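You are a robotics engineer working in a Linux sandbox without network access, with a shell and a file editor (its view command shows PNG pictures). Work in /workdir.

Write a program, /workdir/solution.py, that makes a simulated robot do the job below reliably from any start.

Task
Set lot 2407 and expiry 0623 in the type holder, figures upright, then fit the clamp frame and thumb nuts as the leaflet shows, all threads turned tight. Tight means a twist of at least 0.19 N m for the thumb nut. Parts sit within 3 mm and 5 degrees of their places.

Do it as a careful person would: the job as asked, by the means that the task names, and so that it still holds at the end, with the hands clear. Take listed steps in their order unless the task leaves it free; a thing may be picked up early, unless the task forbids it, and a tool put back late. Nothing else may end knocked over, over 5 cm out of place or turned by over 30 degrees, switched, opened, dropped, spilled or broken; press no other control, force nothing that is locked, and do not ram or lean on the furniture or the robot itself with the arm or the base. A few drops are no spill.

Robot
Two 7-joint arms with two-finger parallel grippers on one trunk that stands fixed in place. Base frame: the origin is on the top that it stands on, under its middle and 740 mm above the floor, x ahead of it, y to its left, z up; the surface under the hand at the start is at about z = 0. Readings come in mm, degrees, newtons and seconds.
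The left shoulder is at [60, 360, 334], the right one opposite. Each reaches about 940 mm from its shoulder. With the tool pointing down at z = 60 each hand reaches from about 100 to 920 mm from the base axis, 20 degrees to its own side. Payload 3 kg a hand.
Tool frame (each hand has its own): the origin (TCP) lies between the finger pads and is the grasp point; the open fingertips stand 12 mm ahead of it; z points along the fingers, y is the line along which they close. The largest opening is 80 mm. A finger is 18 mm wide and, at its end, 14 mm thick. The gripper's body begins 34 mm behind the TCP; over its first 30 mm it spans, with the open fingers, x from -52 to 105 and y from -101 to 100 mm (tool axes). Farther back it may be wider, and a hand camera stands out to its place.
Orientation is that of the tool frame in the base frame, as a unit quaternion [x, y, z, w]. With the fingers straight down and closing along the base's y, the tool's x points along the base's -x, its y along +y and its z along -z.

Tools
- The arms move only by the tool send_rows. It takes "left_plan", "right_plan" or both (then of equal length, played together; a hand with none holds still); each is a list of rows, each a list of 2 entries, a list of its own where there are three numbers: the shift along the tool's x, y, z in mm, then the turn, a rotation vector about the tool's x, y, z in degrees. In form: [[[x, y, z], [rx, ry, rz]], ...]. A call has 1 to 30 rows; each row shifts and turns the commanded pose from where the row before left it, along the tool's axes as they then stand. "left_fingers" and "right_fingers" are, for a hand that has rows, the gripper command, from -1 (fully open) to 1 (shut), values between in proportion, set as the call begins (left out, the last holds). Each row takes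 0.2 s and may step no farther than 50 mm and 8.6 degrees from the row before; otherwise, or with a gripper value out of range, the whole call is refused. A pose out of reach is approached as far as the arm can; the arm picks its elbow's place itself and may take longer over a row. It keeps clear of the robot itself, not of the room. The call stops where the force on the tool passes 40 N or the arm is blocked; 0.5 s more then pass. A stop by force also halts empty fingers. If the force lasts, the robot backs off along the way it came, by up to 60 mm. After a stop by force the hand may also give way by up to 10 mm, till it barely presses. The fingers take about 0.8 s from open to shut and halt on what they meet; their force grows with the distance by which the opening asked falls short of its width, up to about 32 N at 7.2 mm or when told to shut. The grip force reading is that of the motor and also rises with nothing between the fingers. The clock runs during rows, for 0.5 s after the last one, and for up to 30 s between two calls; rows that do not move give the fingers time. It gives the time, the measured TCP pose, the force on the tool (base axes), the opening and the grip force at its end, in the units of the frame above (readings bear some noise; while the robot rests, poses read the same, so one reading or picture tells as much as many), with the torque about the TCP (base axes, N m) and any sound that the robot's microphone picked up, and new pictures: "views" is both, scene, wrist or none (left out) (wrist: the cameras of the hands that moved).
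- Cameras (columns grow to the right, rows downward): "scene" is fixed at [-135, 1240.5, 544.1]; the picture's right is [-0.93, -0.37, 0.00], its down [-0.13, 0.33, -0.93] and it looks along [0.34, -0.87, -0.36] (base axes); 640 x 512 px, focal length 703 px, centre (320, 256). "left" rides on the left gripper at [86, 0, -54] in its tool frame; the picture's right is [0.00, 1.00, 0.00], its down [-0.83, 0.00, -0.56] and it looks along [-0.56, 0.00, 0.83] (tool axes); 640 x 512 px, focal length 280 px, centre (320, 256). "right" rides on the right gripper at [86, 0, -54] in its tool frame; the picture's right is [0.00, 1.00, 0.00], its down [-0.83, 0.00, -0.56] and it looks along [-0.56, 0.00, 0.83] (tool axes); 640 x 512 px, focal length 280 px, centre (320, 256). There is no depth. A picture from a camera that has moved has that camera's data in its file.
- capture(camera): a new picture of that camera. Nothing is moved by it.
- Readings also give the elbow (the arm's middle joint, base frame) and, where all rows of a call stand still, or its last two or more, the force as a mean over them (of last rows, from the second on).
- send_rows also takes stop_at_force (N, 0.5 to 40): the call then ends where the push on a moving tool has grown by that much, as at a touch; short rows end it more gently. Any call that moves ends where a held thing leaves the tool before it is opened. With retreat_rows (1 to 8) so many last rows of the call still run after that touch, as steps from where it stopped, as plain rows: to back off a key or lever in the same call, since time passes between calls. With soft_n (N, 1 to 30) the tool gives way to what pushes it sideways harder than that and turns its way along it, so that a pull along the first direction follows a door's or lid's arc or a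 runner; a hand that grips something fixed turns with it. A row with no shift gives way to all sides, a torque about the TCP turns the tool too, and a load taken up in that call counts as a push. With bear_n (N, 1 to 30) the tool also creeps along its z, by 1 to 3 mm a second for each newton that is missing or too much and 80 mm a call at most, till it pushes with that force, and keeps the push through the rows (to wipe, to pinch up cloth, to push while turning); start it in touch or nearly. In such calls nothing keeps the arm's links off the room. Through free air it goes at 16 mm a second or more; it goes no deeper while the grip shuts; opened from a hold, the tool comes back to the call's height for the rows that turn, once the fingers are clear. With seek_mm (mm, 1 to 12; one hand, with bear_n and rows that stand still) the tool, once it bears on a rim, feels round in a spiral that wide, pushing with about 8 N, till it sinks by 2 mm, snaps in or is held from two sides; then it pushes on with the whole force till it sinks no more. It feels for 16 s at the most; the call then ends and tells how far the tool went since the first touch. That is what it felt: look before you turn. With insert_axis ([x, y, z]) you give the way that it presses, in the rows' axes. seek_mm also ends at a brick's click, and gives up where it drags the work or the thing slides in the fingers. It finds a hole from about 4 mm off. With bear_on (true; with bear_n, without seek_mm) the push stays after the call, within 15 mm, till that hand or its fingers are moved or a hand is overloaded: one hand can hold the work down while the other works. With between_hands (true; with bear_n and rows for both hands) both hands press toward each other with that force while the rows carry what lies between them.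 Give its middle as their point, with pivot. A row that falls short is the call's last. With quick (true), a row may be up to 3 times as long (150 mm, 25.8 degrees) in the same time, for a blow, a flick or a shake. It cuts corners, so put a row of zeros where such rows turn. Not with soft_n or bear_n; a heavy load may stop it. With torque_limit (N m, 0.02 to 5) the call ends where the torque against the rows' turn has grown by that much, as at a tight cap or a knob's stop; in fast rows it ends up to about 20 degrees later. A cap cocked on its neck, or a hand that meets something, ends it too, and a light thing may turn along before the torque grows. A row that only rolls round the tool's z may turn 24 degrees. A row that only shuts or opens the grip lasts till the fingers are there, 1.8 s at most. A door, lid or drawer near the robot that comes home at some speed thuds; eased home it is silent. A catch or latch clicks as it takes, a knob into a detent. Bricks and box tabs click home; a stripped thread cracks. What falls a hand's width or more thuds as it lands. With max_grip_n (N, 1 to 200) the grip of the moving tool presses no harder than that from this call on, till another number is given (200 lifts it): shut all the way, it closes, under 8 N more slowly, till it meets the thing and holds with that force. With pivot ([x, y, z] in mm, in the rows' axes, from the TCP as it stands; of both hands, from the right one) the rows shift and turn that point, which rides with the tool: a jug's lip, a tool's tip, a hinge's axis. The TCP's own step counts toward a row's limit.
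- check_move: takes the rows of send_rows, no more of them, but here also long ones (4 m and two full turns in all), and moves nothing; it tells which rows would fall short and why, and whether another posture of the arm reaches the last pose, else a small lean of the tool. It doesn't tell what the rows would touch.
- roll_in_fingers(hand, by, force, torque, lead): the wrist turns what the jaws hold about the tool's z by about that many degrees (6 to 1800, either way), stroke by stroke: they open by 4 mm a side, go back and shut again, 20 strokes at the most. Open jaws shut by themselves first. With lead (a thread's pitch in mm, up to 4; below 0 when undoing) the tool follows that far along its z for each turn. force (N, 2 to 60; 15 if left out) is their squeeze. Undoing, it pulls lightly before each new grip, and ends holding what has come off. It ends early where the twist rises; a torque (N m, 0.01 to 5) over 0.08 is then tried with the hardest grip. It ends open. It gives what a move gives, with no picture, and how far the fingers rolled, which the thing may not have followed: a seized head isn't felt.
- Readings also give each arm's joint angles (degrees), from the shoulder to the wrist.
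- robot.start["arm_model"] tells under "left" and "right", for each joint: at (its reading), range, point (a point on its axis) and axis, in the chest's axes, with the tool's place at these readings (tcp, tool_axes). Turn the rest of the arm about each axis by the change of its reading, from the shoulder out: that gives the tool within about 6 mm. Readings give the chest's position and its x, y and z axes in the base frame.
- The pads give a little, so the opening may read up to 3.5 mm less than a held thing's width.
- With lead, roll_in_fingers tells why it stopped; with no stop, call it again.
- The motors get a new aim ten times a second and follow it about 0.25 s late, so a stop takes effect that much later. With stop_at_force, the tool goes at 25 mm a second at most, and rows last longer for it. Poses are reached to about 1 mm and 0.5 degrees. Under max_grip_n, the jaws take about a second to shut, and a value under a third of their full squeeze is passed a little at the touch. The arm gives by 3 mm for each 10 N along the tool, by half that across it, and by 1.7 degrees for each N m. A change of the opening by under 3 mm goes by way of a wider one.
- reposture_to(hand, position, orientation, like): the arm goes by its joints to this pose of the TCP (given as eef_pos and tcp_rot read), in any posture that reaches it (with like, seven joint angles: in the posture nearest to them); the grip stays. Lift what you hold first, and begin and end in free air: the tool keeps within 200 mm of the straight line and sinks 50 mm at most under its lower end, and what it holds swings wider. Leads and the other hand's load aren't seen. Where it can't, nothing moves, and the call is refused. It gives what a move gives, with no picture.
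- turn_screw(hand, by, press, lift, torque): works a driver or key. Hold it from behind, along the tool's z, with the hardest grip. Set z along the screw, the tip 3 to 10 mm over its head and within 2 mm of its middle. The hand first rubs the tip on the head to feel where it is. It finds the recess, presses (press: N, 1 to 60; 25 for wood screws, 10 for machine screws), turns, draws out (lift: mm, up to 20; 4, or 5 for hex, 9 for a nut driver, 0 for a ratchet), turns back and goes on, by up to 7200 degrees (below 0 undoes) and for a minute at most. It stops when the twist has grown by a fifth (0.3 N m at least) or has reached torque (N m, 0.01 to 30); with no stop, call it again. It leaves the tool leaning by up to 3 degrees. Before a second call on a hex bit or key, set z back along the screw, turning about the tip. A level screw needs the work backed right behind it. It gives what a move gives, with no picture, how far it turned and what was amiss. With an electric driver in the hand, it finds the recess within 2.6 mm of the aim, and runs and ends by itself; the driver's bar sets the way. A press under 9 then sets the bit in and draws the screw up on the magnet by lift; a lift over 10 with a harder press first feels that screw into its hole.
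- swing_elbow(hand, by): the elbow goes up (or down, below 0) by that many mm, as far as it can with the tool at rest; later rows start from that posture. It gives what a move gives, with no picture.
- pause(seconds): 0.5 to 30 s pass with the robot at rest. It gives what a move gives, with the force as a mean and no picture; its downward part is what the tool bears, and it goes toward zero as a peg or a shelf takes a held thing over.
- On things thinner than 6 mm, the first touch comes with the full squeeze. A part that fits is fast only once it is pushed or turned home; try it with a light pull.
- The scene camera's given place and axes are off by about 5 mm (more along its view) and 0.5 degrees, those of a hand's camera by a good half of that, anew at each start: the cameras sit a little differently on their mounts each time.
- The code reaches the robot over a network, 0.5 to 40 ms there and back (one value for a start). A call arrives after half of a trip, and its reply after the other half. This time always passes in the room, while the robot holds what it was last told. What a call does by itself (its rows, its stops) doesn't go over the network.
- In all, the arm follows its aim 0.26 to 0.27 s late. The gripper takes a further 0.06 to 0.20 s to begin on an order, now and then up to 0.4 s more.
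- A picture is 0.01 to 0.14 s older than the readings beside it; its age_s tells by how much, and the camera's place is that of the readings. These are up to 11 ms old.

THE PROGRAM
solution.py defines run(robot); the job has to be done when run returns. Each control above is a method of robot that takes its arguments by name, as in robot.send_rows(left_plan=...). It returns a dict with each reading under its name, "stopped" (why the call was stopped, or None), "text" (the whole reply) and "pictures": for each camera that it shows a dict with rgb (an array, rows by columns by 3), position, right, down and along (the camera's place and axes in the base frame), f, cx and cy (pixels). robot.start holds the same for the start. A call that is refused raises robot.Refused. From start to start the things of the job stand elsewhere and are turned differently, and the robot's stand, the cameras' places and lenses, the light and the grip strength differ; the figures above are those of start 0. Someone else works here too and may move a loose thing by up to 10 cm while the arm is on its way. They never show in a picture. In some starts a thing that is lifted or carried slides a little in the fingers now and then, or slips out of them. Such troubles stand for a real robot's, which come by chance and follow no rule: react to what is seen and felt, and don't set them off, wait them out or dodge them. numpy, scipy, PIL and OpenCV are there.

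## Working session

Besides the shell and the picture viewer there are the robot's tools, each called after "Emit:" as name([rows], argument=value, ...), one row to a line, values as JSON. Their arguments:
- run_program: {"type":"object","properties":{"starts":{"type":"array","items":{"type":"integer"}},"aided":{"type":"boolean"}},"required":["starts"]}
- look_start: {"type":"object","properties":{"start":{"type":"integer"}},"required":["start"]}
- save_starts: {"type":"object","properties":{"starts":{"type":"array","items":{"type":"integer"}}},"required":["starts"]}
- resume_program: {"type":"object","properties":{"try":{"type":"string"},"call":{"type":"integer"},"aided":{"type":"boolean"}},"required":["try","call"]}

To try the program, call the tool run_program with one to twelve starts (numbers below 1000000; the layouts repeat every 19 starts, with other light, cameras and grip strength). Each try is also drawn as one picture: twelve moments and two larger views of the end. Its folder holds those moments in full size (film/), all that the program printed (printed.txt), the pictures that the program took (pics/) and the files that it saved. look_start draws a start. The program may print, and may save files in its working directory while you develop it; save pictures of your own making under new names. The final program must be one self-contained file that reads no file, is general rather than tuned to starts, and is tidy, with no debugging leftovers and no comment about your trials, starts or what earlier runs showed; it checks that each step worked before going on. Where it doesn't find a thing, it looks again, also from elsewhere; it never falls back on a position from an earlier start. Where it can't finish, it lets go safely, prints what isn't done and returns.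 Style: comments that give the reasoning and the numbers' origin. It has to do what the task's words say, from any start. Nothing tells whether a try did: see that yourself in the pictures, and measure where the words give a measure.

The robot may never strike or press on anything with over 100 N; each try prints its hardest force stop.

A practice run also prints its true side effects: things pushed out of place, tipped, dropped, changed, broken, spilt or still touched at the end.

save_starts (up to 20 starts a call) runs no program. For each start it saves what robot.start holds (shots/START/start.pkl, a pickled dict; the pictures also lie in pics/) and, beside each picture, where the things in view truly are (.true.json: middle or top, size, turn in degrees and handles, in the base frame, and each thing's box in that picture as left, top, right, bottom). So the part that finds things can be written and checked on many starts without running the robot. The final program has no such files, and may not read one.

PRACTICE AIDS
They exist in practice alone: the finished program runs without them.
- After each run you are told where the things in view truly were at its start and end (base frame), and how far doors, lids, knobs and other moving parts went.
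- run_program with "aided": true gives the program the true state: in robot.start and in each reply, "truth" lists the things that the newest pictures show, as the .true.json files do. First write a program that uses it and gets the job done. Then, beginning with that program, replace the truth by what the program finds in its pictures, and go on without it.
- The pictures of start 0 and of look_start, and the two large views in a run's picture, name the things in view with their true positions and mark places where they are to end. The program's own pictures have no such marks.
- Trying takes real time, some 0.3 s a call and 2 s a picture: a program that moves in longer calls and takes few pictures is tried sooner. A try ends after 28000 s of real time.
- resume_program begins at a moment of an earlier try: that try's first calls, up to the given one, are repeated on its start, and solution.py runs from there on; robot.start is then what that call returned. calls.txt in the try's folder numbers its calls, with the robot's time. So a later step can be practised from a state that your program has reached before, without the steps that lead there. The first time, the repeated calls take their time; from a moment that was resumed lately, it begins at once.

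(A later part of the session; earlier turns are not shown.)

```bash
cd /workdir && cat src/00_head.py src/10_geometry.py src/20_arms.py
```

```text
"""Set lot 2407 and expiry 0623 in the type holder, fit the clamp frame and tighten the thumb nuts."""

from functools import partial
from itertools import product

import cv2
import numpy as np
from numpy.linalg import norm
from scipy import ndimage
from scipy.spatial.transform import Rotation

# ---------------------------------------------------------------------------
# Geometry. Millimetres and degrees, in the base frame unless said otherwise.
# ---------------------------------------------------------------------------

X, Y, Z = np.eye(3)


def vec(*values):
    return np.array(values, float)


def rot(axis, degrees):
    """Rotation matrices about a coordinate axis (0, 1, 2); takes arrays of angles."""
    a = np.radians(np.asarray(degrees, float))
    i, j, k = axis, (axis + 1) % 3, (axis + 2) % 3
    R = np.zeros(a.shape + (3, 3))
    R[..., i, i] = 1
    R[..., j, j] = R[..., k, k] = np.cos(a)
    R[..., k, j] = np.sin(a)
    R[..., j, k] = -np.sin(a)
    return R


def turn(rotvec):
    return Rotation.from_rotvec(rotvec, degrees=True).as_matrix()


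def rotvec(R):
    return Rotation.from_matrix(R).as_rotvec(degrees=True)


def apply(R, v):
    return (R @ np.asarray(v, float)[..., None])[..., 0]


def flip(R):
    return np.swapaxes(R, -1, -2)


def wrap(degrees):
    return (degrees + 180) % 360 - 180


def unit(v):
    return v / np.maximum(norm(v, axis=-1, keepdims=True), 1e-9)


def heading(v):
    return np.degrees(np.arctan2(v[1], v[0]))


def angle_between(a, b):
    return np.degrees(np.arccos(np.clip(unit(a) @ unit(b), -1, 1)))


def down(yaw, lean=0):
    """Tool pointing down. Yaw 0 closes along the base's y; a positive lean lifts the camera."""
    return rot(2, yaw) @ np.diag([-1.0, 1.0, -1.0]) @ rot(1, lean)


class Pose:
    """A place and an orientation; a @ b chains them, a(points) carries points."""

    def __init__(self, p, R=None):
        self.p = np.array(p, float)
        self.R = np.eye(3) if R is None else np.array(R, float)

    def __matmul__(self, other):
        return Pose(self(other.p), self.R @ other.R)

    def __call__(self, points):
        return np.asarray(points, float) @ self.R.T + self.p

    def inverse(self):
        return Pose(-self.R.T @ self.p, self.R.T)

    def shifted(self, by):
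        return Pose(self.p + by, self.R)

    def nudged(self, step):
        """Shifted by step[:3] and turned about its own origin by step[3:], in base axes."""
        return Pose(self.p + step[:3], turn(step[3:]) @ self.R)

    @property
    def yaw(self):
        return heading(self.R[:, 0])


def flat_pose(x, y, z, yaw):
    return Pose((x, y, z), rot(2, yaw))


class Boxes:
    """A set of oriented boxes: centres c, axes R and half sizes h."""

    def __init__(self, c, R, h):
        self.c, self.R, self.h = c, R, h

    @staticmethod
    def spanning(*spans):
        """From rows of (x0, x1, y0, y1, z0, z1)."""
        s = np.array(spans, float).reshape(-1, 3, 2)
        return Boxes(s.mean(2), np.tile(np.eye(3), (len(s), 1, 1)), abs(s[..., 1] - s[..., 0]) / 2)

    @staticmethod
    def join(sets):
        return Boxes(*(np.concatenate([getattr(b, k) for b in sets]) for k in 'cRh'))

    def at(self, pose):
        return Boxes(pose(self.c), pose.R @ self.R, self.h)

    def corners(self):
        signs = np.array(list(product((-1, 1), repeat=3)))
        return (self.c[:, None] + (signs * self.h[:, None]) @ flip(self.R)).reshape(-1, 3)

    def distance(self, points):
        """Signed distance of points (..., 3) to each box: (..., boxes)."""
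        d = abs(np.einsum('...bi,bij->...bj', points[..., None, :] - self.c, self.R)) - self.h
        return norm(np.maximum(d, 0), axis=-1) + np.minimum(d.max(-1), 0)

    def gap(self, p, R, other, reach=40.0):
        """Least gap, up to reach, between `other` and these boxes carried to each of n poses.

        The widest of the 15 separating axes of two boxes never overstates their distance.
        """
        c = p[:, None] + self.c @ flip(R)
        n, a, b = np.nonzero(other.distance(c) - norm(self.h, axis=1)[:, None] < reach)
        A, B = flip(R[n] @ self.R[a]), flip(other.R[b])
        axes = np.concatenate([A, B, np.cross(A[:, :, None], B[:, None]).reshape(-1, 9, 3)], 1)
        length = norm(axes, axis=-1)
        apart = (abs(apply(axes, c[n, a] - other.c[b])) - apply(abs(axes @ flip(A)), self.h[a])
                 - apply(abs(axes @ flip(B)), other.h[b]))
        apart = np.where(length > 1e-3, apart / np.maximum(length, 1e-3), -np.inf)
        least = np.full(len(p), reach)
        np.minimum.at(least, n, apart.max(1, initial=-np.inf))
        return least

    def only(self, keep):
        return Boxes(self.c[keep], self.R[keep], self.h[keep])

    def near(self, point, reach):
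        return self.only(self.distance(point) < reach)

    def above(self, z):
        return self.only(self.corners().reshape(-1, 8, 3)[..., 2].max(1) > z)

    def grown(self, by):
        return Boxes(self.c, self.R, self.h + by)

    def depth(self, start, directions):
        """How many times its direction each ray from one point goes before it meets a box."""
        o = np.einsum('bi,bij->bj', start - self.c, self.R)
        d = np.einsum('ni,bij->nbj', directions, self.R)
        d = np.where(abs(d) < 1e-9, 1e-9, d)
        t0, t1 = (-self.h - o) / d, (self.h - o) / d
        enter, leave = np.minimum(t0, t1).max(-1), np.maximum(t0, t1).min(-1)
        return np.where((enter < leave) & (leave > 0), enter, np.inf).min(1, initial=np.inf)

    def blocks(self, start, ends):
        """Whether the sight lines from one point to each of `ends` pass through any box."""
        return self.depth(start, ends - start) < 1


# ---------------------------------------------------------------------------
# The arms: kinematics and what they take up.
# ---------------------------------------------------------------------------

HANDS = ('left', 'right')
SIDE = {'left': 1.0, 'right': -1.0}

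# Link lengths and joint ranges are those of robot.start["arm_model"]. They are written for the
# right arm; in its joint readings the left arm is the mirror image.
SHOULDER = vec(60, -360, 334)
UPPER_ARM, FOREARM, WRIST_TO_TCP = vec(82.5, 0, 316), vec(-82.5, 0, 384), vec(-88, 0, 207)
JOINT_LOW = vec(-164, -99, -164, 6, -164, -33, -209)
JOINT_HIGH = vec(164, 99, 164, 174, 164, 179, 119)
# Leaning back with the hand 600 mm up, an idle arm leaves the whole table to the other one.
PARKED = vec(20, -42, 0, 118, 0, 84, 20)

FINGERTIP = 12.0  # the fingertips stand this far ahead of the TCP
FINGER_HALF_WIDTH = 9.0
OPEN = 80.0

# The camera mast between the arms, as balls (centre, radius), sized by where check_move halts.
MAST = [((-27, 0, z), 40) for z in (20, 45, 70, 95)] + [((-62, 0, z), 24) for z in range(140, 1100, 40)]
# The robot itself refuses to come nearer than about 30 mm to its own body.
SELF_GAP, SELF_GAP_EASY = 22.0, 55.0


def mirror(hand):
    return np.diag([1.0, -SIDE[hand], 1.0])


def hand_boxes(opening):
    """The gripper in its tool frame: the data sheet's spans, split up where the hand is hollow."""
    spans = [(-32, 32, -101, 101, -100, -34),  # palm
             (-52, -32, -101, 101, -70, -41),  # its back
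             (72, 88, -18, 18, -80, -46),  # camera, in two steps as it sits aslant
             (72, 105, -18, 18, -80, -55),
             (32, 80, -12, 12, -100, -58),  # camera stalk
             (-46, 46, -46, 46, -150, -100)]  # flange
    for s in (-1, 1):
        inner = s * opening / 2
        spans += [(-9, 9, inner, inner + 14 * s, -2, FINGERTIP),
                  (-10, 10, inner, inner + 20 * s, -16, -2),
                  (-11, 11, inner, inner + 27 * s, -34, -16)]
    return Boxes.spanning(*spans)


# Balls round the links: (link, centre in that link's frame, radius), from the base outward.
LINK_BALLS = ([(0, (0, 0, z), 73) for z in (-314, -274, -234)] + [(0, (-80, 0, -290), 85)]
              + [(0, (0, 0, z), 68) for z in (-190, -140, -90)]
              + [(1, (0, y, 0), 68) for y in (-65, 0, 65)]
              + [(2, c, 64) for c in ((0, 0, 110), (0, 0, 190), (30, 0, 270))]
              + [(3, (0, y, 0), 62) for y in (-55, 55)]
              + [(3, (-82.5, 0, z), 62) for z in (90, 160)]
              + [(4, (0, 0, -140), 68), (4, (0, 0, -70), 72), (4, (0, 0, 0), 72)]
              + [(5, (-88, 0, z), 54) for z in (-10, 50)])
BALL_RADII = vec(*(r for _, _, r in LINK_BALLS))
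LOWER_BALLS = np.array([link <= 2 for link, _, _ in LINK_BALLS])
MOVING_BALLS = np.array([link >= 2 for link, _, _ in LINK_BALLS])
WRIST_BALLS = np.array([link >= 4 for link, _, _ in LINK_BALLS])


def forward(hand, q):
    """TCP places, tool orientations and link ball centres for joint readings (..., 7)."""
    R1 = rot(2, q[..., 0])
    R2 = R1 @ rot(1, q[..., 1]) @ rot(2, q[..., 2])
    elbow = SHOULDER + apply(R2, UPPER_ARM)
    R3 = R2 @ rot(1, q[..., 3])
    wrist = elbow + apply(R3, FOREARM)
    R4 = R3 @ rot(2, q[..., 4])
    R5 = R4 @ rot(1, q[..., 5])
    links = [(SHOULDER, np.broadcast_to(np.eye(3), R1.shape)), (SHOULDER, R1), (SHOULDER, R2),
             (elbow, R3), (wrist, R4), (wrist, R5)]
    balls = np.stack([links[k][0] + apply(links[k][1], c) for k, c, _ in LINK_BALLS], -2)
    M = mirror(hand)
    return (wrist + apply(R5, WRIST_TO_TCP)) @ M, M @ R5 @ rot(2, q[..., 6]) @ M, balls @ M


def postures(hand, pose):
    """The joint readings that reach a tool pose, in closed form for every 2 degrees of joint 7."""
    M = mirror(hand)
    j7 = np.arange(JOINT_LOW[6] + 2, JOINT_HIGH[6] - 1, 2)
    R5 = M @ pose.R @ M @ rot(2, -j7)
    reach = M @ pose.p - apply(R5, WRIST_TO_TCP) - SHOULDER
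    # The distance from shoulder to wrist fixes the elbow's bend.
    cosine = ((reach ** 2).sum(1) - UPPER_ARM @ UPPER_ARM - FOREARM @ FOREARM) / (2 * norm(UPPER_ARM) * norm(FOREARM))
    j4 = np.degrees(np.arccos(np.clip(cosine, -1, 1))) + angle_between(UPPER_ARM, FOREARM)
    # The same line, seen from the forearm and from the wrist, fixes joints 5 and 6.
    seen3, seen5 = apply(rot(1, -j4), UPPER_ARM) + FOREARM, apply(flip(R5), reach)
    ratio = seen3[:, 2] / np.hypot(seen5[:, 0], seen5[:, 2])
    found = []
    for branch in (-1, 1):
        j6 = wrap(np.degrees(branch * np.arccos(np.clip(ratio, -1, 1)) - np.arctan2(seen5[:, 0], seen5[:, 2])))
        j5 = wrap(heading(seen3.T) - heading(apply(rot(1, j6), seen5).T))
        R2 = R5 @ rot(1, -j6) @ rot(2, -j5) @ rot(1, -j4)
        for s in (-1, 1):
            j1, j3 = heading(s * R2[:, :2, 2].T), heading((-s * R2[:, 2, 0], s * R2[:, 2, 1]))
            j2 = s * np.degrees(np.arccos(np.clip(R2[:, 2, 2], -1, 1)))
            found.append(np.stack([j1, j2, j3, j4, j5, j6, j7], 1)[(abs(cosine) < 1) & (abs(ratio) < 1)])
    q = np.concatenate(found)
    return q[((q > JOINT_LOW + 2) & (q < JOINT_HIGH - 2)).all(1)]


def strain(q):
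    """How awkward postures are: near a joint's end, nearly stretched, or swung far round."""
    room = np.minimum(q - JOINT_LOW, JOINT_HIGH - q) / vec(25, 25, 25, 10, 25, 20, 20)
    return (3 * (np.maximum(1 - room, 0) ** 2).sum(-1) + (np.maximum(55 - q[..., 3], 0) / 15) ** 2
            + 0.5 * ((q[..., [0, 2, 4]] / 100) ** 2).sum(-1))


def self_gap(hand, q, other_q):
    """Least gap of an arm, in n postures, to its own lower links, the mast and the other arm."""
    p, R, balls = forward(hand, q)
    other_p, _, other_balls = forward(other_hand(hand), other_q)
    fixed = np.vstack([other_balls, other_p, [c for c, _ in MAST]])
    fixed_radii = np.concatenate([BALL_RADII, [120], [r for _, r in MAST]])
    lower, lower_radii = balls[:, LOWER_BALLS], BALL_RADII[LOWER_BALLS]
    gaps = [norm(balls[:, MOVING_BALLS, None] - fixed, axis=-1) - BALL_RADII[MOVING_BALLS, None] - fixed_radii,
            norm(balls[:, WRIST_BALLS, None] - lower[:, None], axis=-1) - BALL_RADII[WRIST_BALLS, None] - lower_radii]
    gripper = hand_boxes(30)
    for centres, radii in ((fixed, fixed_radii), (lower, lower_radii)):
        gaps.append(gripper.distance((centres - p[:, None]) @ R) - radii[:, None])
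    return np.min([g.min((1, 2)) for g in gaps], 0)


def other_hand(hand):
    return 'left' if hand == 'right' else 'right'
```

```bash
cd /workdir && cat src/30_view.py src/35_parts.py src/40_finding.py
```

```text
# ---------------------------------------------------------------------------
# Pictures from the hand cameras.
# ---------------------------------------------------------------------------

# The data sheet's camera mount; its axes are the picture's right, down and viewing direction.
NOMINAL_MOUNT = Pose((86, 0, -54), rot(1, -34.2) @ rot(2, 90))

BRASS_WARMTH = 0.125  # (red - blue) / (red + blue): grey is 0, paper 0.06, brass 0.22 to 0.3
BRASS_REDNESS = 0.43  # (red - green) / (red - blue): brass is 0.24 to 0.39, wood over 0.47


class View:
    """One picture. Its camera rides on the tool pose by `mounts`, so a later calibration counts."""

    def __init__(self, picture, hand, tool, opening, mounts):
        self.rgb, self.f = picture['rgb'], picture['f']
        self.centre = vec(picture['cx'], picture['cy']) - 0.5  # to pixel indices
        self.hand, self.tool, self.opening, self.mounts = hand, tool, opening, mounts
        self.layers = {}

    @property
    def camera(self):
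        return self.tool @ self.mounts[self.hand]

    def project(self, points, camera=None):
        camera = camera or self.camera
        local = (np.asarray(points, float) - camera.p) @ camera.R
        return self.centre + self.f * local[..., :2] / np.maximum(local[..., 2:], 1.0)

    def rays(self, pixels):
        xy = (np.asarray(pixels, float) - self.centre) / self.f
        return unit(np.concatenate([xy, np.ones_like(xy[..., :1])], -1)) @ self.camera.R.T

    def on_level(self, pixels, z):
        """Where the sight lines of pixels meet the level z."""
        d, eye = self.rays(pixels), self.camera.p
        return eye + d * (z - eye[2]) / np.minimum(d[..., 2:], -1e-3)

    def layer(self, name):
        """'free' (not hidden by the gripper), 'grey', or how 'brass' or 'blue' each pixel is."""
        if not self.layers:
            free = np.zeros(self.rgb.shape[:2], np.uint8)
            free[4:-32, 4:-4] = 1  # the palm shows along the lower edge
            fingers = hand_boxes(self.opening).at(self.tool).corners().reshape(-1, 8, 3)[-6:]
            hidden = np.zeros_like(free)
            for corners in fingers:
                cv2.fillConvexPoly(hidden, cv2.convexHull(self.project(corners).astype(np.int32)), 1)
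            free[cv2.dilate(hidden, np.ones((5, 5))) > 0] = 0
            # Most of any picture is grey table or steel, which gives the colour cast and exposure.
            rgb = cv2.GaussianBlur(self.rgb.astype(np.float32), (0, 0), 0.7) + 1
            some = rgb[::4, ::4][free[::4, ::4] > 0]
            rgb /= np.median(some / some.mean(1, keepdims=True), 0) * np.median(some.mean(1))
            r, g, b = np.moveaxis(rgb, -1, 0)
            warmth = (r - b) / (r + b + 0.15)
            brass = (warmth > BRASS_WARMTH) & (r - g < BRASS_REDNESS * (r - b))
            # Closing and filling make the black figure count with the brass round it.
            brass = cv2.morphologyEx(brass.astype(np.uint8), cv2.MORPH_CLOSE, np.ones((3, 3)))
            self.layers = {'free': free, 'grey': rgb.mean(2), 'warm': warmth, 'yellow': r - b,
                           'blue': b - r, 'brass': ndimage.binary_fill_holes(brass).astype(np.float32)}
        return self.layers[name]

    def sample(self, name, pixels):
        """A layer's values at pixel positions (..., 2); zero off the picture."""
        values = ndimage.map_coordinates(self.layer(name), pixels.reshape(-1, 2).T[::-1], order=int(name != 'free'))
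        return values.reshape(pixels.shape[:-1])

    def shows(self, points, pixels=None):
        pixels = self.project(points) if pixels is None else pixels
        return self.sample('free', pixels) > 0

    def disregard(self, boxes):
        """Marks the pixels that show these boxes, or the room beyond the table, as not free."""
        free = self.layer('free')
        rows, columns = (np.arange(1.5, n, 4) for n in free.shape)
        ends = self.on_level(np.stack(np.meshgrid(columns, rows), -1).reshape(-1, 2), 0)
        hidden = boxes.blocks(self.camera.p, ends) | (abs(ends[:, 0] - 340) > 360) | (abs(ends[:, 1]) > 700)
        free[np.kron(hidden.reshape(len(rows), -1), np.ones((4, 4), bool))] = 0


# ---------------------------------------------------------------------------
# The things of the job, each in its own frame. Sizes are measured on calibrated pictures.
# ---------------------------------------------------------------------------

# Holder: origin on the table under the middle of its block, x the way that upright figures
# point, LOT at +y. The labelled base plate reaches out towards the reader.
PLATE_TOP, POCKET_FLOOR, BLOCK_TOP, STUD_TOP = 8.0, 20.0, 32.0, 48.0
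BLOCK_HALF, POCKET_HALF = vec(18, 133), vec(11.45, 7.45)
POCKETS_Y = vec(72.5, 53.5, 34.5, 15.5, -15.5, -34.5, -53.5, -72.5)  # in reading order
STUDS_Y = vec(118, -118)

# Type: origin under the middle of its foot, with the axes that the holder has once it is set.
# From below: the foot's chamfer, the foot, the head. The black figure stands 2 mm proud of that.
TYPE = Boxes.spanning((-10.3, 10.3, -6.3, 6.3, 0, 1.8), (-10.9, 10.9, -6.9, 6.9, 1.8, 12), (-7.9, 7.9, -6.9, 6.9, 12, 26))
TYPE_FACE = Boxes.spanning((-7.9, 7.9, -6.9, 6.9, 25.9, 28))
TYPE_MIDDLE, FIGURE_Z = vec(0, 0, 13), 27.3

# Thumb nut: origin under its collar. The knurl is 26 mm across, with a flat top of 24 mm.
NUT = Boxes.spanning((-7, 7, -7, 7, 0, 7), (-12, 12, -12, 12, 7, 18))
NUT_HEIGHT, NUT_MIDDLE = 18.0, vec(0, 0, 12)

# Clamp frame: origin under its middle. Two rails and three bars leave a window for each group of heads.
FRAME_THICKNESS = 8.0
FRAME = Boxes.spanning(*((x0, x1, y0, y1, 0, FRAME_THICKNESS) for x0, x1, y0, y1 in (
    (-17.9, -8.9, -132.9, 132.9), (8.9, 17.9, -132.9, 132.9),
    (-8.9, 8.9, -132.9, -80.6), (-8.9, 8.9, -7.4, 7.4), (-8.9, 8.9, 80.6, 132.9))))

SHAPES = {'type': TYPE, 'nut': NUT, 'frame': FRAME}
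MIDDLES = {'type': TYPE_MIDDLE, 'nut': NUT_MIDDLE, 'frame': vec(0, 0, FRAME_THICKNESS / 2)}

HOLDER = Boxes.spanning((-52, 28, -148, 148, 0, PLATE_TOP), (-18, 18, -133, 133, 0, BLOCK_TOP),
                        *((-3, 3, y - 3, y + 3, 0, STUD_TOP) for y in STUDS_Y),
                        *((x - 6, x + 6, y - 6, y + 6, 0, 13) for x in (-42, 18) for y in (-138, 138)))  # screws
BOARD = Boxes.spanning((-48, 48, -98, 98, 0, 13))
BOARD_SOCKETS = list(product((-25, 25), range(-80, 81, 32)))
FRAME_REST = Boxes.spanning((-28, 28, -70, 70, 0, 5), (-28, 28, -70, -57, 0, 14), (-28, 28, 57, 70, 0, 14))
# The leaflet's origin is the middle of its lower edge; it is 420 by 297 mm and leans back by 27 degrees.
LEAFLET = Boxes.spanning((-2, 150, -213, 213, -70, 300)).at(Pose((0, 0, 0), rot(1, 27)))
ARM_BASES = Boxes.spanning(*((-100, 135, s * 260, s * 460, 0, 45) for s in (-1, 1)))
# Heights at which a part can rest: table, plate or board socket, board, frame rest, pocket, block.
LEVELS = vec(0, PLATE_TOP, 13, 14, POCKET_FLOOR, BLOCK_TOP)


# ---------------------------------------------------------------------------
# Finding the large things: a coarse match of a flat pattern, then a fit of their edges.
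# ---------------------------------------------------------------------------

MAP_STEP = 2.0
MAP = np.stack(np.meshgrid(np.arange(-20, 720, MAP_STEP), np.arange(-720, 720, MAP_STEP), indexing='ij'), -1)


def at_height(xy, z):
    return np.concatenate([xy, np.full(xy.shape[:-1] + (1,), z)], -1)


def level_map(views, layer, z, grid=MAP):
    """The mean of a layer over the views, laid on the level z, and where any of them sees it."""
    total, count = np.zeros((2,) + grid.shape[:2], np.float32)
    for view in views:
        pixels = view.project(at_height(grid, z))
        seen = view.shows(None, pixels)
        total[seen] += view.sample(layer, pixels[seen])
        count += seen
    return total / np.maximum(count, 1), count > 0


def match_pattern(views, layer, z, patches, yaws, contrast):
    """(score, pose) where rectangles (x0, x1, y0, y1, value), painted in order, fit the level z best.

    The score is a normalised correlation that fades where the layer varies less than `contrast`.
    """
    image, seen = level_map(views, layer, z)
    seen = seen.astype(np.float32)
    reach = np.abs(np.array(patches)[:, :4]).reshape(-1, 2, 2).max((0, 2))
    best = (-1.0, None)
    for yaw in yaws:
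        half = np.ceil(abs(rot(2, yaw)[:2, :2]) @ reach / MAP_STEP)
        cells = np.stack(np.meshgrid(*(np.arange(-h, h + 1) for h in half), indexing='ij'), -1)
        x, y = np.moveaxis(MAP_STEP * cells @ rot(2, yaw)[:2, :2], -1, 0)
        pattern, used = np.zeros((2,) + x.shape, np.float32)
        for x0, x1, y0, y1, value in patches:
            inside = (x >= x0) & (x < x1) & (y >= y0) & (y < y1)
            pattern[inside], used[inside] = value, 1
        pattern = used * (pattern - pattern[used > 0].mean())
        n, a, aa, b, ab = (cv2.filter2D(m, -1, k, borderType=cv2.BORDER_CONSTANT) for m, k in (
            (seen, used), (image, used), (image ** 2, used), (seen, pattern), (image, pattern)))
        n = np.maximum(n, 1)
        spread = np.maximum(aa - a * a / n, 0) + contrast ** 2 * used.sum()
        score = (ab - a * b / n) / np.sqrt(spread * (pattern ** 2).sum())
        if score.max() > best[0]:
            best = (score.max(), flat_pose(*MAP[np.unravel_index(score.argmax(), score.shape)], 0, yaw))
    return best


def rectangle_edges(centre, half, spacing, outward=1):
    """Rows of (point, direction along the edge, direction to its brighter side) round a level rectangle."""
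    rows = []
    for (i, j), s in product(((0, 1), (1, 0)), (-1, 1)):
        for t in np.linspace(-1, 1, 1 + int(2 * half[j] / spacing)) * (half[j] - 2.5):
            across, along = np.eye(3)[i], np.eye(3)[j]
            rows.append([centre + s * half[i] * across + t * along, along, s * outward * across])
    return np.array(rows)


def find_edges(view, layer, pose, edges, reach, least):
    """Looks across each edge, up to `reach` mm, for the steepest rise of a layer.

    Returns the model points for which there is one, its pixel, and the edge's normal in the picture.
    """
    points = pose(edges[:, 0])
    pixels = view.project(points)
    along, across = (view.project(points + 0.1 * edges[:, k] @ pose.R.T) - pixels for k in (1, 2))
    normal = unit(along[:, ::-1] * (-1, 1))
    scale = 10 * (normal * across).sum(1)  # pixels per mm, signed
    normal *= np.sign(scale)[:, None]
    steps = np.linspace(-1, 1, 25) * np.maximum(reach * abs(scale), 2.0)[:, None]
    track = pixels[:, None] + steps[..., None] * normal[:, None]
    rise = view.sample(layer, track + 0.5 * normal[:, None]) - view.sample(layer, track - 0.5 * normal[:, None])
    i, k = np.arange(len(rise)), rise[:, 1:-1].argmax(1) + 1
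    before, peak, after = rise[i, k - 1], rise[i, k], rise[i, k + 1]
    offset = steps[i, k] + (steps[:, 1] - steps[:, 0]) * (before - after) / np.minimum(2 * (before + after - 2 * peak), -1e-6)
    good = (peak > least) & (peak >= np.maximum(before, after)) & view.shows(None, track).all(1)
    return edges[good, 0], (pixels + offset[:, None] * normal)[good], normal[good]


def robust_fit(misses, x, scale, rounds=4):
    """Gauss-Newton on residuals in pixels; those well over `scale` count little.

    The unknowns are in units of their plausible error, and are drawn towards zero accordingly.
    Neighbouring pixels err together, so each counts as if it were off by a whole pixel.
    """
    for _ in range(rounds):
        r = misses(x)
        J = np.stack([(misses(x + step) - r) / 1e-3 for step in 1e-3 * np.eye(len(x))], 1)
        weighted = J.T / (1 + (r / scale) ** 2)
        x = x - np.linalg.solve(weighted @ J + np.eye(len(x)), weighted @ r + x)
    return x


def fit_edges(views, layer, edges, pose, leeway, reaches, least, mount_of=None):
    """Refines a pose, and the camera mount of one hand if asked, on a thing's edges.

    edges(view, pose) gives the edges to look for. leeway is how far the pose may plausibly be off (3 shifts, 3 turns). Returns the pose, the
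    mount, and the share of the visible edge points that lie within 0.7 px of where they should.
    """
    def unpack(x):
        return pose.nudged(x[:6] * leeway), NOMINAL_MOUNT.nudged(x[6:] * MOUNT_LEEWAY) if mount_of else None

    def misses(x):
        thing, mount = unpack(x)
        return np.concatenate([((view.project(thing(points), mount and view.tool @ mount) - pixels) * normals).sum(1)
                               for view, (points, pixels, normals) in zip(views, found)])

    x = np.zeros(12 if mount_of else 6)
    for reach in reaches:
        thing, mount = unpack(x)
        if mount_of:
            views[0].mounts[mount_of] = mount
        sought = [edges(view, thing) for view in views]
        found = [find_edges(view, layer, thing, rows, reach, least) for view, rows in zip(views, sought)]
        x = robust_fit(misses, x, 0.3 * reach + 0.1)
    thing, mount = unpack(x)
    visible = sum(view.shows(thing(rows[:, 0])).sum() for view, rows in zip(views, sought))
    return thing, mount, (abs(misses(x)) < 0.7).sum() / max(visible, 20)


MOUNT_LEEWAY = vec(3, 3, 3, 0.4, 0.4, 0.4)
POCKET_EDGES = np.concatenate([rectangle_edges(vec(0, y, BLOCK_TOP), POCKET_HALF, 4) for y in POCKETS_Y])
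HOLDER_PATTERN = [(-17, 17, -105, 105, 1)] + [(-11, 11, y - 7, y + 7, 0) for y in POCKETS_Y]
BOARD_PATTERN = [(-56, 56, -106, 106, 0), (-48, 48, -98, 98, 1)] + [
    (x - 12, x + 12, y - 8, y + 8, 0.3) for x, y in BOARD_SOCKETS]
FRAME_PATTERN = [(-30, 30, -145, 145, 0), (-18, 18, -133, 133, 1), (-9, 9, -81, -7, 0), (-9, 9, 7, 81, 0)]
LEAFLET_PATTERN = [(-24, 24, -240, 240, 0), (0, 24, -210, 210, 1)]


def circle_edges(centre, radius, count, outward=1):
    a = np.linspace(0, 2 * np.pi, count, endpoint=False)
    radial = np.stack([np.cos(a), np.sin(a), 0 * a], 1)
    return np.stack([centre + radius * radial, np.cross(Z, radial), outward * radial], 1)
```

```bash
cd /workdir && cat src/45_types.py src/48_nuts.py src/50_scene.py
```

```text
# ---------------------------------------------------------------------------
# Finding types by their brass outline, and reading their figures.
# ---------------------------------------------------------------------------

def resting(shape, R, middle):
    """The pose of a shape that is turned by R and lies on z = 0 with `middle` over the origin."""
    return Pose(vec(*-(R @ middle)[:2], -(shape.corners() @ R[2]).min()), R)


# On its foot, on a wide side, on a narrow side (tipped 12 degrees on to the head's edge), on its head.
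TYPE_RESTS = [resting(TYPE, R, TYPE_MIDDLE) for R in (np.eye(3), rot(0, 90), rot(1, 102), rot(0, 180))]


def outline_edges(shape, solids, alike):
    """For fit_edges: the edges that form a shape's outline, where that can be made out.

    It can't be behind `solids`, nor in line with the things that are coloured `alike`.
    """
    rows = []
    for c, h in zip(shape.c, shape.h):
        for k, a, b in product(range(3), (-1, 1), (-1, 1)):
            offset = np.roll(vec(0, a, b), k) * h
            rows += [(c + offset + t * (h[k] - 1.5) * np.eye(3)[k], np.eye(3)[k])
                     for t in np.linspace(-1, 1, 2 + int(min(h[k], 30)))]
    points, along = np.array(rows).transpose(1, 0, 2)

    def edges(view, pose):
        eye = pose.inverse()(view.camera.p)
        across = unit(np.cross(along, points - eye))
        left, right = (shape.blocks(eye, eye + 3 * (points + s * 0.4 * across - eye)) for s in (1, -1))
        keep = left != right
        keep &= ~solids.blocks(view.camera.p, pose(points + 1.5 * unit(eye - points)))
        keep &= np.isinf(alike.grown(1).depth(view.camera.p, pose(points) - view.camera.p))
        return np.stack([points, along, np.where(left[:, None], across, -across)], 1)[keep]

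    return edges


def paint(view, boxes, corner=(0, 0), size=None):
    """The pixels that boxes cover, in a picture or in a part of it."""
    mask = np.zeros(size or view.rgb.shape[:2], np.uint8)
    corners = boxes.corners().reshape(-1, 8, 3)
    for box in corners[((corners - view.camera.p) @ view.camera.R[:, 2]).min(1) > 10]:
        cv2.fillConvexPoly(mask, cv2.convexHull((16 * (view.project(box) - corner)).astype(np.int32)), 1, shift=4)
    return mask


def search_type(views, seeds, others):
    """Likely poses of a type whose middle is near one of the seeds (one for each height), best first.

    A pose scores for each brass pixel that it covers and loses for each other one. Small shifts only
    slide the outline across a picture, so one correlation tries them all.
    """
    shifts = at_height(np.array(list(product(np.arange(-14, 15, 1.0), repeat=2))), 0)
    origin = seeds[0]
    places = (seeds[:, None] + shifts).reshape(-1, 3)
    crops = []
    for view in views:
        scale = float(view.f / ((origin - view.camera.p) @ view.camera.R[:, 2]))
        slides = view.project(places) - view.project(origin)
        half, slack = int(30 * scale), int(min(abs(slides).max(), 150)) + 2
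        centre = view.project(origin).round()
        brass = view.layer('brass') > 0
        evidence = np.where(brass, 1.0, -1.0) * view.layer('free') * (1 - paint(view, others))
        evidence = np.pad(evidence, 1).astype(np.float32)
        crop = cv2.getRectSubPix(evidence, (2 * (half + slack) + 1,) * 2, tuple(centre + 1))
        crops.append((view, crop / scale, centre - half, 2 * half + 1, np.clip(slides.round().astype(int) + slack, 0, 2 * slack)))
    found = []
    for rest, yaw in product(TYPE_RESTS, range(0, 360, 10)):
        if yaw >= 180 and abs(rest.R[2, 2]) > 0.9:
            continue  # upright, it looks the same from both ends
        pose = flat_pose(0, 0, -rest(TYPE_MIDDLE)[2], yaw) @ rest
        score = 0
        for view, crop, corner, size, slides in crops:
            mask = paint(view, TYPE.at(pose.shifted(origin)), corner, (size, size)).astype(np.float32)
            score = score + cv2.matchTemplate(crop, mask, cv2.TM_CCORR)[slides[:, 1], slides[:, 0]]
        found.append((score.max(), pose.shifted(places[score.argmax()])))
    return [pose for _, pose in sorted(found, key=lambda f: -f[0])]


def overlap(view, pose, solids, others):
    """(brass, all) pixels inside a type's visible outline, and the brass pixels in a 2.5 mm band round it."""
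    shape, eye = TYPE.at(pose), view.camera.p
    pixels = np.argwhere(paint(view, shape.grown(2.5)) & view.layer('free'))[:, ::-1]
    rays, brass = view.rays(pixels), view.sample('brass', pixels) > 0
    depth, usable = shape.depth(eye, rays), np.isinf(others.grown(1).depth(eye, rays))
    inside = usable & (depth < solids.depth(eye, rays))
    # The figure is black, and in the shade the face round it is too dark to show its colour.
    face = TYPE_FACE.at(pose).depth(eye, rays)
    brass |= (face < depth + 0.1) & (view.sample('grey', pixels) < 0.6)
    return (inside & brass).sum(), inside.sum(), (usable & np.isinf(face) & np.isinf(depth) & brass).sum()


def refine_type(views, pose, leeway, solids, others, reaches=(2.5, 1.5, 1)):
    """(quality, pose) after a fit of the outline. A true fit scores 0.8 to 0.95."""
    solids, others = solids.near(pose.p, 90), others.near(pose.p, 150)
    pose, _, on_edges = fit_edges(views, 'yellow', outline_edges(TYPE, solids, others), pose, leeway, reaches, 0.03)
    both, inside, around = np.sum([overlap(view, pose, solids, others) for view in views], 0)
    return 0.8 * both / max(inside + around, 60) + 0.2 * on_edges, pose


def fit_type(views, seeds, solids, others):
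    """(quality, pose) of the type near the seeds, however it lies."""
    fits, tried = [], []
    for guess in search_type(views, seeds, others):
        # Turned half round its own axis, a type has the same outline.
        if any(guess.R[:, 2] @ t.R[:, 2] > 0.9 and abs(guess.R[:, 0] @ t.R[:, 0]) > 0.9 for t in tried):
            continue
        tried.append(guess)
        quality, pose = refine_type(views, guess, vec(3, 3, 1.5, 0.01, 0.01, 8), solids, others)
        # Upright and upside down can look alike in outline; a legible figure settles it.
        figure, _, likeness, _ = read_figure(views, pose)
        fits.append((quality + (0.3 * np.clip(likeness - 0.7, -0.2, 0.2) if figure else 0), quality, pose))
        if len(fits) == 6:
            break
    return max(fits, key=lambda fit: fit[0])[1:]


def ellipse(width, height, centre=0.0):
    return [(width * np.sin(a), centre + height * np.cos(a)) for a in np.linspace(0, 2 * np.pi, 17)]


# The figures' centre lines in mm (right, up), traced from the types; strokes are 1.7 mm wide.
STROKES = {
    '0': [ellipse(3.1, 5.5)],
    '1': [[(-1.8, 3.3), (0.7, 5.5), (0.7, -5.5)]],
    '2': [[(-3, 3.3), (-1.8, 4.9), (0, 5.5), (2, 4.8), (3.1, 2.8), (2.3, 0.8), (-2.9, -5.4), (3.1, -5.4)]],
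    '3': [[(-2.8, 4.1), (-1.5, 5.1), (0, 5.4), (1.8, 4.6), (2.5, 2.9), (1.8, 1.1), (0, 0.3), (2, -0.6),
           (3, -2.6), (2.1, -4.6), (0, -5.4), (-2, -4.8), (-3.2, -3.8)]],
    '4': [[(1.7, -5.5), (1.7, 5.5), (-3.4, -2), (3.5, -2)]],
    '5': [[(2.6, 5.4), (-2.1, 5.4), (-2.5, 0.7), (-0.5, 1.4), (1.8, 0.5), (2.9, -1.9), (1.9, -4.4),
           (-0.5, -5.4), (-2.2, -5), (-3.1, -4.1)]],
    '6': [[(1.6, 5.6), (-0.6, 4.3), (-2.4, 1.8), (-3.2, -2)], ellipse(3.1, 3.1, -2.1)],
    '7': [[(-3.2, 5.4), (3.1, 5.4), (-1.2, -5.5)]],
    '8': [ellipse(2.5, 2.5, 3.1), ellipse(3.1, 3.1, -2.3)],
}
HALF_TURN = Pose((0, 0, 0), rot(2, 180))


def read_figure(views, pose):
    """(figure, pose with x towards the figure's top, correlation, lead over the next best reading).

    The face is laid flat at 4 pixels a millimetre and matched with each figure, both ways up.
    """
    face = np.stack(np.meshgrid(np.arange(32, -33, -1), np.arange(26, -27, -1), indexing='ij'), -1) / 4
    points = pose(at_height(face, FIGURE_Z))
    scores, weights = {}, 0.0
    for view in views:
        sight = view.camera.p - points[32, 26]
        facing_us = unit(sight) @ pose.R[:, 2]
        if facing_us < 0.55 or not view.shows(points).all():
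            continue
        image = view.sample('grey', view.project(points))
        pixel = norm(sight) / view.f  # mm
        weight = (facing_us / pixel) ** 2
        weights += weight
        for figure, lines in STROKES.items():
            pattern = np.ones((57, 45), np.float32)
            cv2.polylines(pattern, [np.int32(16 * (np.array(line) * (4, -4) + (22, 28))) for line in lines], False, 0, 7, shift=4)
            pattern = cv2.GaussianBlur(pattern, (0, 0), 4 * pixel)
            for way in (1, -1):
                fit = cv2.matchTemplate(image, pattern[::way, ::way].copy(), cv2.TM_CCOEFF_NORMED).max()
                scores[figure, way] = scores.get((figure, way), 0) + weight * fit
    if not scores:
        return None, pose, 0.0, 0.0
    figure, way = max(scores, key=scores.get)
    rival = max(s for (f, w), s in scores.items() if f != figure or w != way and figure not in '08')
    return figure, pose if way > 0 else pose @ HALF_TURN, scores[figure, way] / weights, (scores[figure, way] - rival) / weights
# ---------------------------------------------------------------------------
# Finding thumb nuts. They are as grey as the table, so it is done by the direction of edges.
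# ---------------------------------------------------------------------------

FINE_MAP = cv2.resize(MAP, None, fx=MAP_STEP, fy=MAP_STEP)


def roundness(field, order, radius):
    """How well a field of directions (complex; doubled angles for order 2) follows circles of a radius."""
    x, y = np.mgrid[-16:17, -16:17]
    weight = np.exp(-(np.hypot(x, y) - radius) ** 2 / 0.8)
    kernel = weight / weight.sum() * np.exp(1j * order * np.arctan2(y, x))
    return sum(cv2.filter2D(part(field).astype(np.float32), -1, part(kernel)) for part in (np.real, np.imag))


def nut_places(views, z=NUT_HEIGHT):
    """(score, place), best first, where the views show a dark hole in an even round face on the level z."""
    total, count = np.zeros((2,) + FINE_MAP.shape[:2], np.float32)
    for view in views:
        grey, seen = level_map([view], 'grey', z, FINE_MAP)
        dx, dy = np.gradient(np.log(grey + 0.1))
        slope = (dx + 1j * dy) * cv2.erode(seen.astype(np.uint8), np.ones((3, 3)))
        strength = abs(slope) / (abs(slope) + 0.01)
        direction = slope / (abs(slope) + 1e-9)
        hole, rim = roundness(strength * direction, 1, 3.2), roundness(strength * direction ** 2, 2, 12.3)
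        busy = roundness(abs(slope) / (abs(slope) + 0.05), 0, 8)
        whole = cv2.erode(seen.astype(np.uint8), np.ones((17, 17)))
        total += whole * (np.sqrt(np.maximum(hole, 0) * np.maximum(rim, 0)) - busy)
        count += whole
    score = total / (count + 0.2)
    peaks = (score > 0.2) & (score == cv2.dilate(score, np.ones((25, 25))))
    return sorted(zip(score[peaks], at_height(FINE_MAP[peaks], z)), key=lambda found: -found[0])


NUT_EDGES = np.concatenate([circle_edges(NUT_HEIGHT * Z, 3.2, 24), circle_edges(NUT_HEIGHT * Z, 12.1, 24, -1)])


def refine_nut(views, pose, leeway):
    """(quality, pose) after a fit of the hole's edge and of those parts of the rim that stand out."""
    pose, _, quality = fit_edges(views, 'grey', lambda view, pose: NUT_EDGES, pose, leeway, (2, 1.2, 0.8), 0.015)
    return quality, pose
# ---------------------------------------------------------------------------
# What is where on the table.
# ---------------------------------------------------------------------------

NOTHING = Boxes.spanning((0, 1, 0, 1, -101, -100))
ON_ITS_LEVEL = vec(3, 3, 0.01, 0.01, 0.01, 5)  # leeway of a part that may only have slid


GOOD_FIT = {'type': 0.7, 'nut': 0.35, 'frame': 0.35}  # true fits score well above this


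class Part:
    def __init__(self, kind, pose, figure=None):
        self.kind, self.pose, self.figure = kind, pose, figure
        self.placed = False

    @property
    def middle(self):
        return self.pose(MIDDLES[self.kind])

    @property
    def upright(self):
        return self.pose.R[2, 2] > 0.97

    def boxes(self):
        return SHAPES[self.kind].at(self.pose)


def settled(kind, pose):
    """The pose, brought down or up to the level that the part is evidently resting on."""
    drops = LEVELS - SHAPES[kind].at(pose).corners()[:, 2].min()
    drop = drops[abs(drops).argmin()]
    return pose.shifted(drop * Z) if abs(drop) < 2.5 else pose


class Scene:
    def __init__(self):
        # Until they are found, room is left for the leaflet along the back and low things anywhere.
        self.fixed = {'table': Boxes.spanning((-200, 900, -900, 900, -50, 0)),
                      'wall': Boxes.spanning((715, 800, -900, 900, 0, 900)),
                      'bases': ARM_BASES,
                      'leaflet': Boxes(LEAFLET.c, LEAFLET.R, LEAFLET.h * (1, 3, 1)).at(Pose((425, 0, 0))),
                      'unknown': Boxes.spanning((50, 600, -600, 600, 0, 50))}
        self.holder = self.board = None
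        self.parts = []  # those that are not in a hand

    def room(self, without=None):
        return Boxes.join(list(self.fixed.values()) + [p.boxes() for p in self.parts if p is not without])

    def brass(self, without=None):
        return Boxes.join([NOTHING] + [p.boxes() for p in self.parts if p.kind == 'type' and p is not without])

    def solids(self, without=None):
        """What is known to be there, unlike the room that is merely left for the unknown."""
        return Boxes.join([boxes for name, boxes in self.fixed.items() if name != 'unknown']
                          + [p.boxes() for p in self.parts if p is not without])

    def loose(self, kind=None):
        return [p for p in self.parts if kind in (None, p.kind) and not p.placed]

    def prepare(self, view):
        """The leaflet pictures the same parts, so it is masked out of every view."""
        view.disregard(Boxes.join([self.fixed['leaflet'], ARM_BASES]))
        return view

    def find_leaflet(self, views):
        score, pose = match_pattern(views, 'warm', 0, LEAFLET_PATTERN, np.arange(-20, 21, 2), 0.01)
        if score > 0.6:
            self.fixed['leaflet'] = LEAFLET.at(pose)
        return score > 0.6

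    def find_holder(self, views):
        # View by view: before calibration the views disagree by more than a pocket's wall.
        score, pose = max((match_pattern([view], 'grey', BLOCK_TOP, HOLDER_PATTERN, np.arange(-18, 19, 3), 0.05)
                           for view in views), key=lambda found: found[0])
        if score > 0.7:
            self.holder = pose
        return score > 0.7

    def find_board(self, views):
        score, pose = match_pattern(views, 'grey', 13, BOARD_PATTERN, np.arange(-20, 21, 2), 0.05)
        if score > 0.5:
            self.board, self.fixed['board'] = pose, BOARD.at(pose)

    def find_frame(self, views):
        for z in (14, 0, BLOCK_TOP):
            score, pose = match_pattern(views, 'blue', z + FRAME_THICKNESS, FRAME_PATTERN, np.arange(-90, 90, 4), 0.05)
            if score < 0.5:
                continue
            _, pose = self.refine('frame', views, pose.shifted(z * Z), ON_ITS_LEVEL, reaches=(6, 4, 2))
            quality, pose = self.refine('frame', views, pose, ON_ITS_LEVEL, reaches=(1,))
            if quality > 0.6:
                self.parts.append(Part('frame', pose))
                if z == 14:
                    self.fixed['rest'] = FRAME_REST.at(flat_pose(*pose.p[:2], 0, pose.yaw))
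                return

    def refine(self, kind, views, pose, leeway, without=None, reaches=(3, 2, 1, 0.7)):
        """(quality, pose) of a part of this kind that is thought to be at this pose."""
        solids = self.solids(without).near(pose.p, 200)
        if kind == 'type':
            return refine_type(views, pose, leeway, solids, self.brass(without), reaches)
        if kind == 'nut':
            return refine_nut(views, pose, leeway)
        pose, _, quality = fit_edges(views, 'blue', outline_edges(FRAME, solids, NOTHING), pose, leeway, reaches, 0.03)
        return quality, pose

    def confirm(self, part, views):
        """Corrects a part's pose from pictures. False if they don't show it there."""
        quality, pose = self.refine(part.kind, views, part.pose, ON_ITS_LEVEL, part)
        log('confirm', part.kind, part.figure, round(quality, 2), pose.p - part.pose.p, round(wrap(pose.yaw - part.pose.yaw), 1))
        if quality > GOOD_FIT[part.kind]:
            part.pose = pose
        return quality > GOOD_FIT[part.kind]

    def sits_at(self, part, goal, views):
        """Whether the pictures show a part down in its place. Sideways it is held there, but it could stand too high."""
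        quality, pose = self.refine(part.kind, views, goal, vec(0.5, 0.5, 4, 1, 1, 0.5), part)
        rise = (part.boxes().corners() - SHAPES[part.kind].at(pose).corners())[:, 2]
        log('sits', part.kind, part.figure, round(quality, 2), pose.p - goal.p, rotvec(pose.R @ goal.R.T), abs(rise).max().round(1))
        return quality > GOOD_FIT[part.kind] and abs(rise).max() < 2.5

    def update(self, views):
        """Forgets the loose parts that are plainly gone from their places, and adds what is new."""
        for part in [p for p in self.parts if not p.placed and not self.in_board(p)]:
            corners = part.boxes().corners()
            seeing = [view for view in views if view.shows(corners).mean() > 0.7
                      and not self.solids(part).blocks(view.camera.p, part.middle[None])[0]]
            if seeing and not self.confirm(part, seeing):
                self.parts.remove(part)
        if not any(part.kind == 'frame' for part in self.parts):
            self.find_frame(views)
        self.find_types(views)
        self.find_nuts(views)

    def find_spares(self, views):
        """The types in the board's sockets, where the board hides their feet."""
        for x, y in BOARD_SOCKETS if self.board else ():
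            pose = self.board @ Pose((x, y, 8))
            head = pose((0, 0, 22))
            seeing = [view for view in views if view.shows(head)]
            if seeing and np.mean([view.sample('brass', view.project(head)) for view in seeing]) > 0.7:
                quality, pose = self.refine('type', seeing, pose, ON_ITS_LEVEL)
                if quality > 0.6:
                    self.parts.append(Part('type', pose))
                    self.read(self.parts[-1], seeing)

    def find_types(self, views):
        """Adds a type for each patch of brass that no known one accounts for."""
        for view in reversed(views):
            dismissed = np.zeros(view.rgb.shape[:2], bool)
            while True:
                known = cv2.dilate(paint(view, self.brass()), np.ones((7, 7))) > 0
                fresh = (view.layer('brass') * view.layer('free') > 0) & ~known & ~dismissed
                depth = cv2.distanceTransform(fresh.astype(np.uint8), cv2.DIST_L2, 3)
                if depth.max() < 3.5:
                    break
                pixel = vec(*np.unravel_index(depth.argmax(), depth.shape)[::-1])
                if not self.add_type(views, view, pixel, depth.max()):
                    labels = ndimage.label(fresh)[0]
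                    dismissed |= labels == labels[int(pixel[1]), int(pixel[0])]
                rows, columns = np.ogrid[:fresh.shape[0], :fresh.shape[1]]
                dismissed |= np.hypot(columns - pixel[0], rows - pixel[1]) <= depth.max()

    def add_type(self, views, view, pixel, radius):
        seeds = np.array([view.on_level(pixel, z) for z in (13, 7, 10, *range(15, 50, 3))])
        if not 3 < radius * norm(seeds[0] - view.camera.p) / view.f < 22:
            return False
        seeds = seeds[self.solids().distance(seeds).min(1) < 14.5]
        seeing = [v for v in views if v is view or v.shows(seeds[0])]
        quality, pose = fit_type(seeing, seeds, self.solids(), self.brass())
        if quality < 0.7 and len(seeing) > 1:  # it may have been moved between the pictures
            seeing = [view]
            quality, pose = fit_type(seeing, seeds, self.solids(), self.brass())
        if quality < 0.65 or self.brass().distance(pose(TYPE_MIDDLE)).min() < 3:
            return False
        part = Part('type', self.refine('type', seeing, settled('type', pose), ON_ITS_LEVEL, reaches=(1,))[1])
        self.read(part, seeing)
        self.parts.append(part)
        return True

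    @staticmethod
    def read(part, views):
        # True readings correlate by 0.87 or more and lead by 0.1 or more.
        figure, pose, likeness, lead = read_figure(views, part.pose)
        sure = likeness > 0.75 and lead > 0.04
        if sure:
            part.figure, part.pose = figure, pose
        return sure

    def find_nuts(self, views):
        for score, place in nut_places(views):
            if score > 0.3 and self.solids().distance(place - 6 * Z).min() > 5:
                quality, pose = refine_nut(views, Pose(place - NUT_HEIGHT * Z), vec(2, 2, 0.01, 0.01, 0.01, 0.01))
                if quality > 0.3:
                    self.parts.append(Part('nut', pose))

    def free_spots(self, part, towards):
        """Clear places in the middle of the table, best first: roomy, and on a part's way somewhere."""
        spots = np.array(list(product(range(190, 481, 15), range(-420, 421, 15), (0.0,))))
        low = self.room(part).above(1).distance(spots + 5 * Z).min(1)
        cost = (np.maximum(65 - low, 0) / 12 + np.maximum(spots[:, 0] - 400, 0) / 60 + np.maximum(260 - spots[:, 0], 0) / 60
                + (norm(spots - part.middle, axis=1) + norm(spots - towards, axis=1)) / 200)
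        cost[(low < 32) | (self.fixed['leaflet'].distance(spots + 60 * Z).min(1) < 112)] = np.inf
        best = []
        while len(best) < 8 and np.isfinite(cost.min()):
            best.append((cost.min(), spots[cost.argmin()]))
            cost[norm(spots - best[-1][1], axis=1) < 50] = np.inf
        return best

    def in_board(self, part):
        return self.board is not None and (abs(self.board.inverse()(part.middle)[:2]) < BOARD.h[0, :2]).all()

    def on_block(self, part):
        x, y, z = self.holder.inverse()(part.middle)
        return abs(x) < BLOCK_HALF[0] + 5 and abs(y) < BLOCK_HALF[1] + 5 and z > POCKET_FLOOR + 5

    def pocket(self, slot):
        return self.holder @ Pose((0, POCKETS_Y[slot], POCKET_FLOOR))
```

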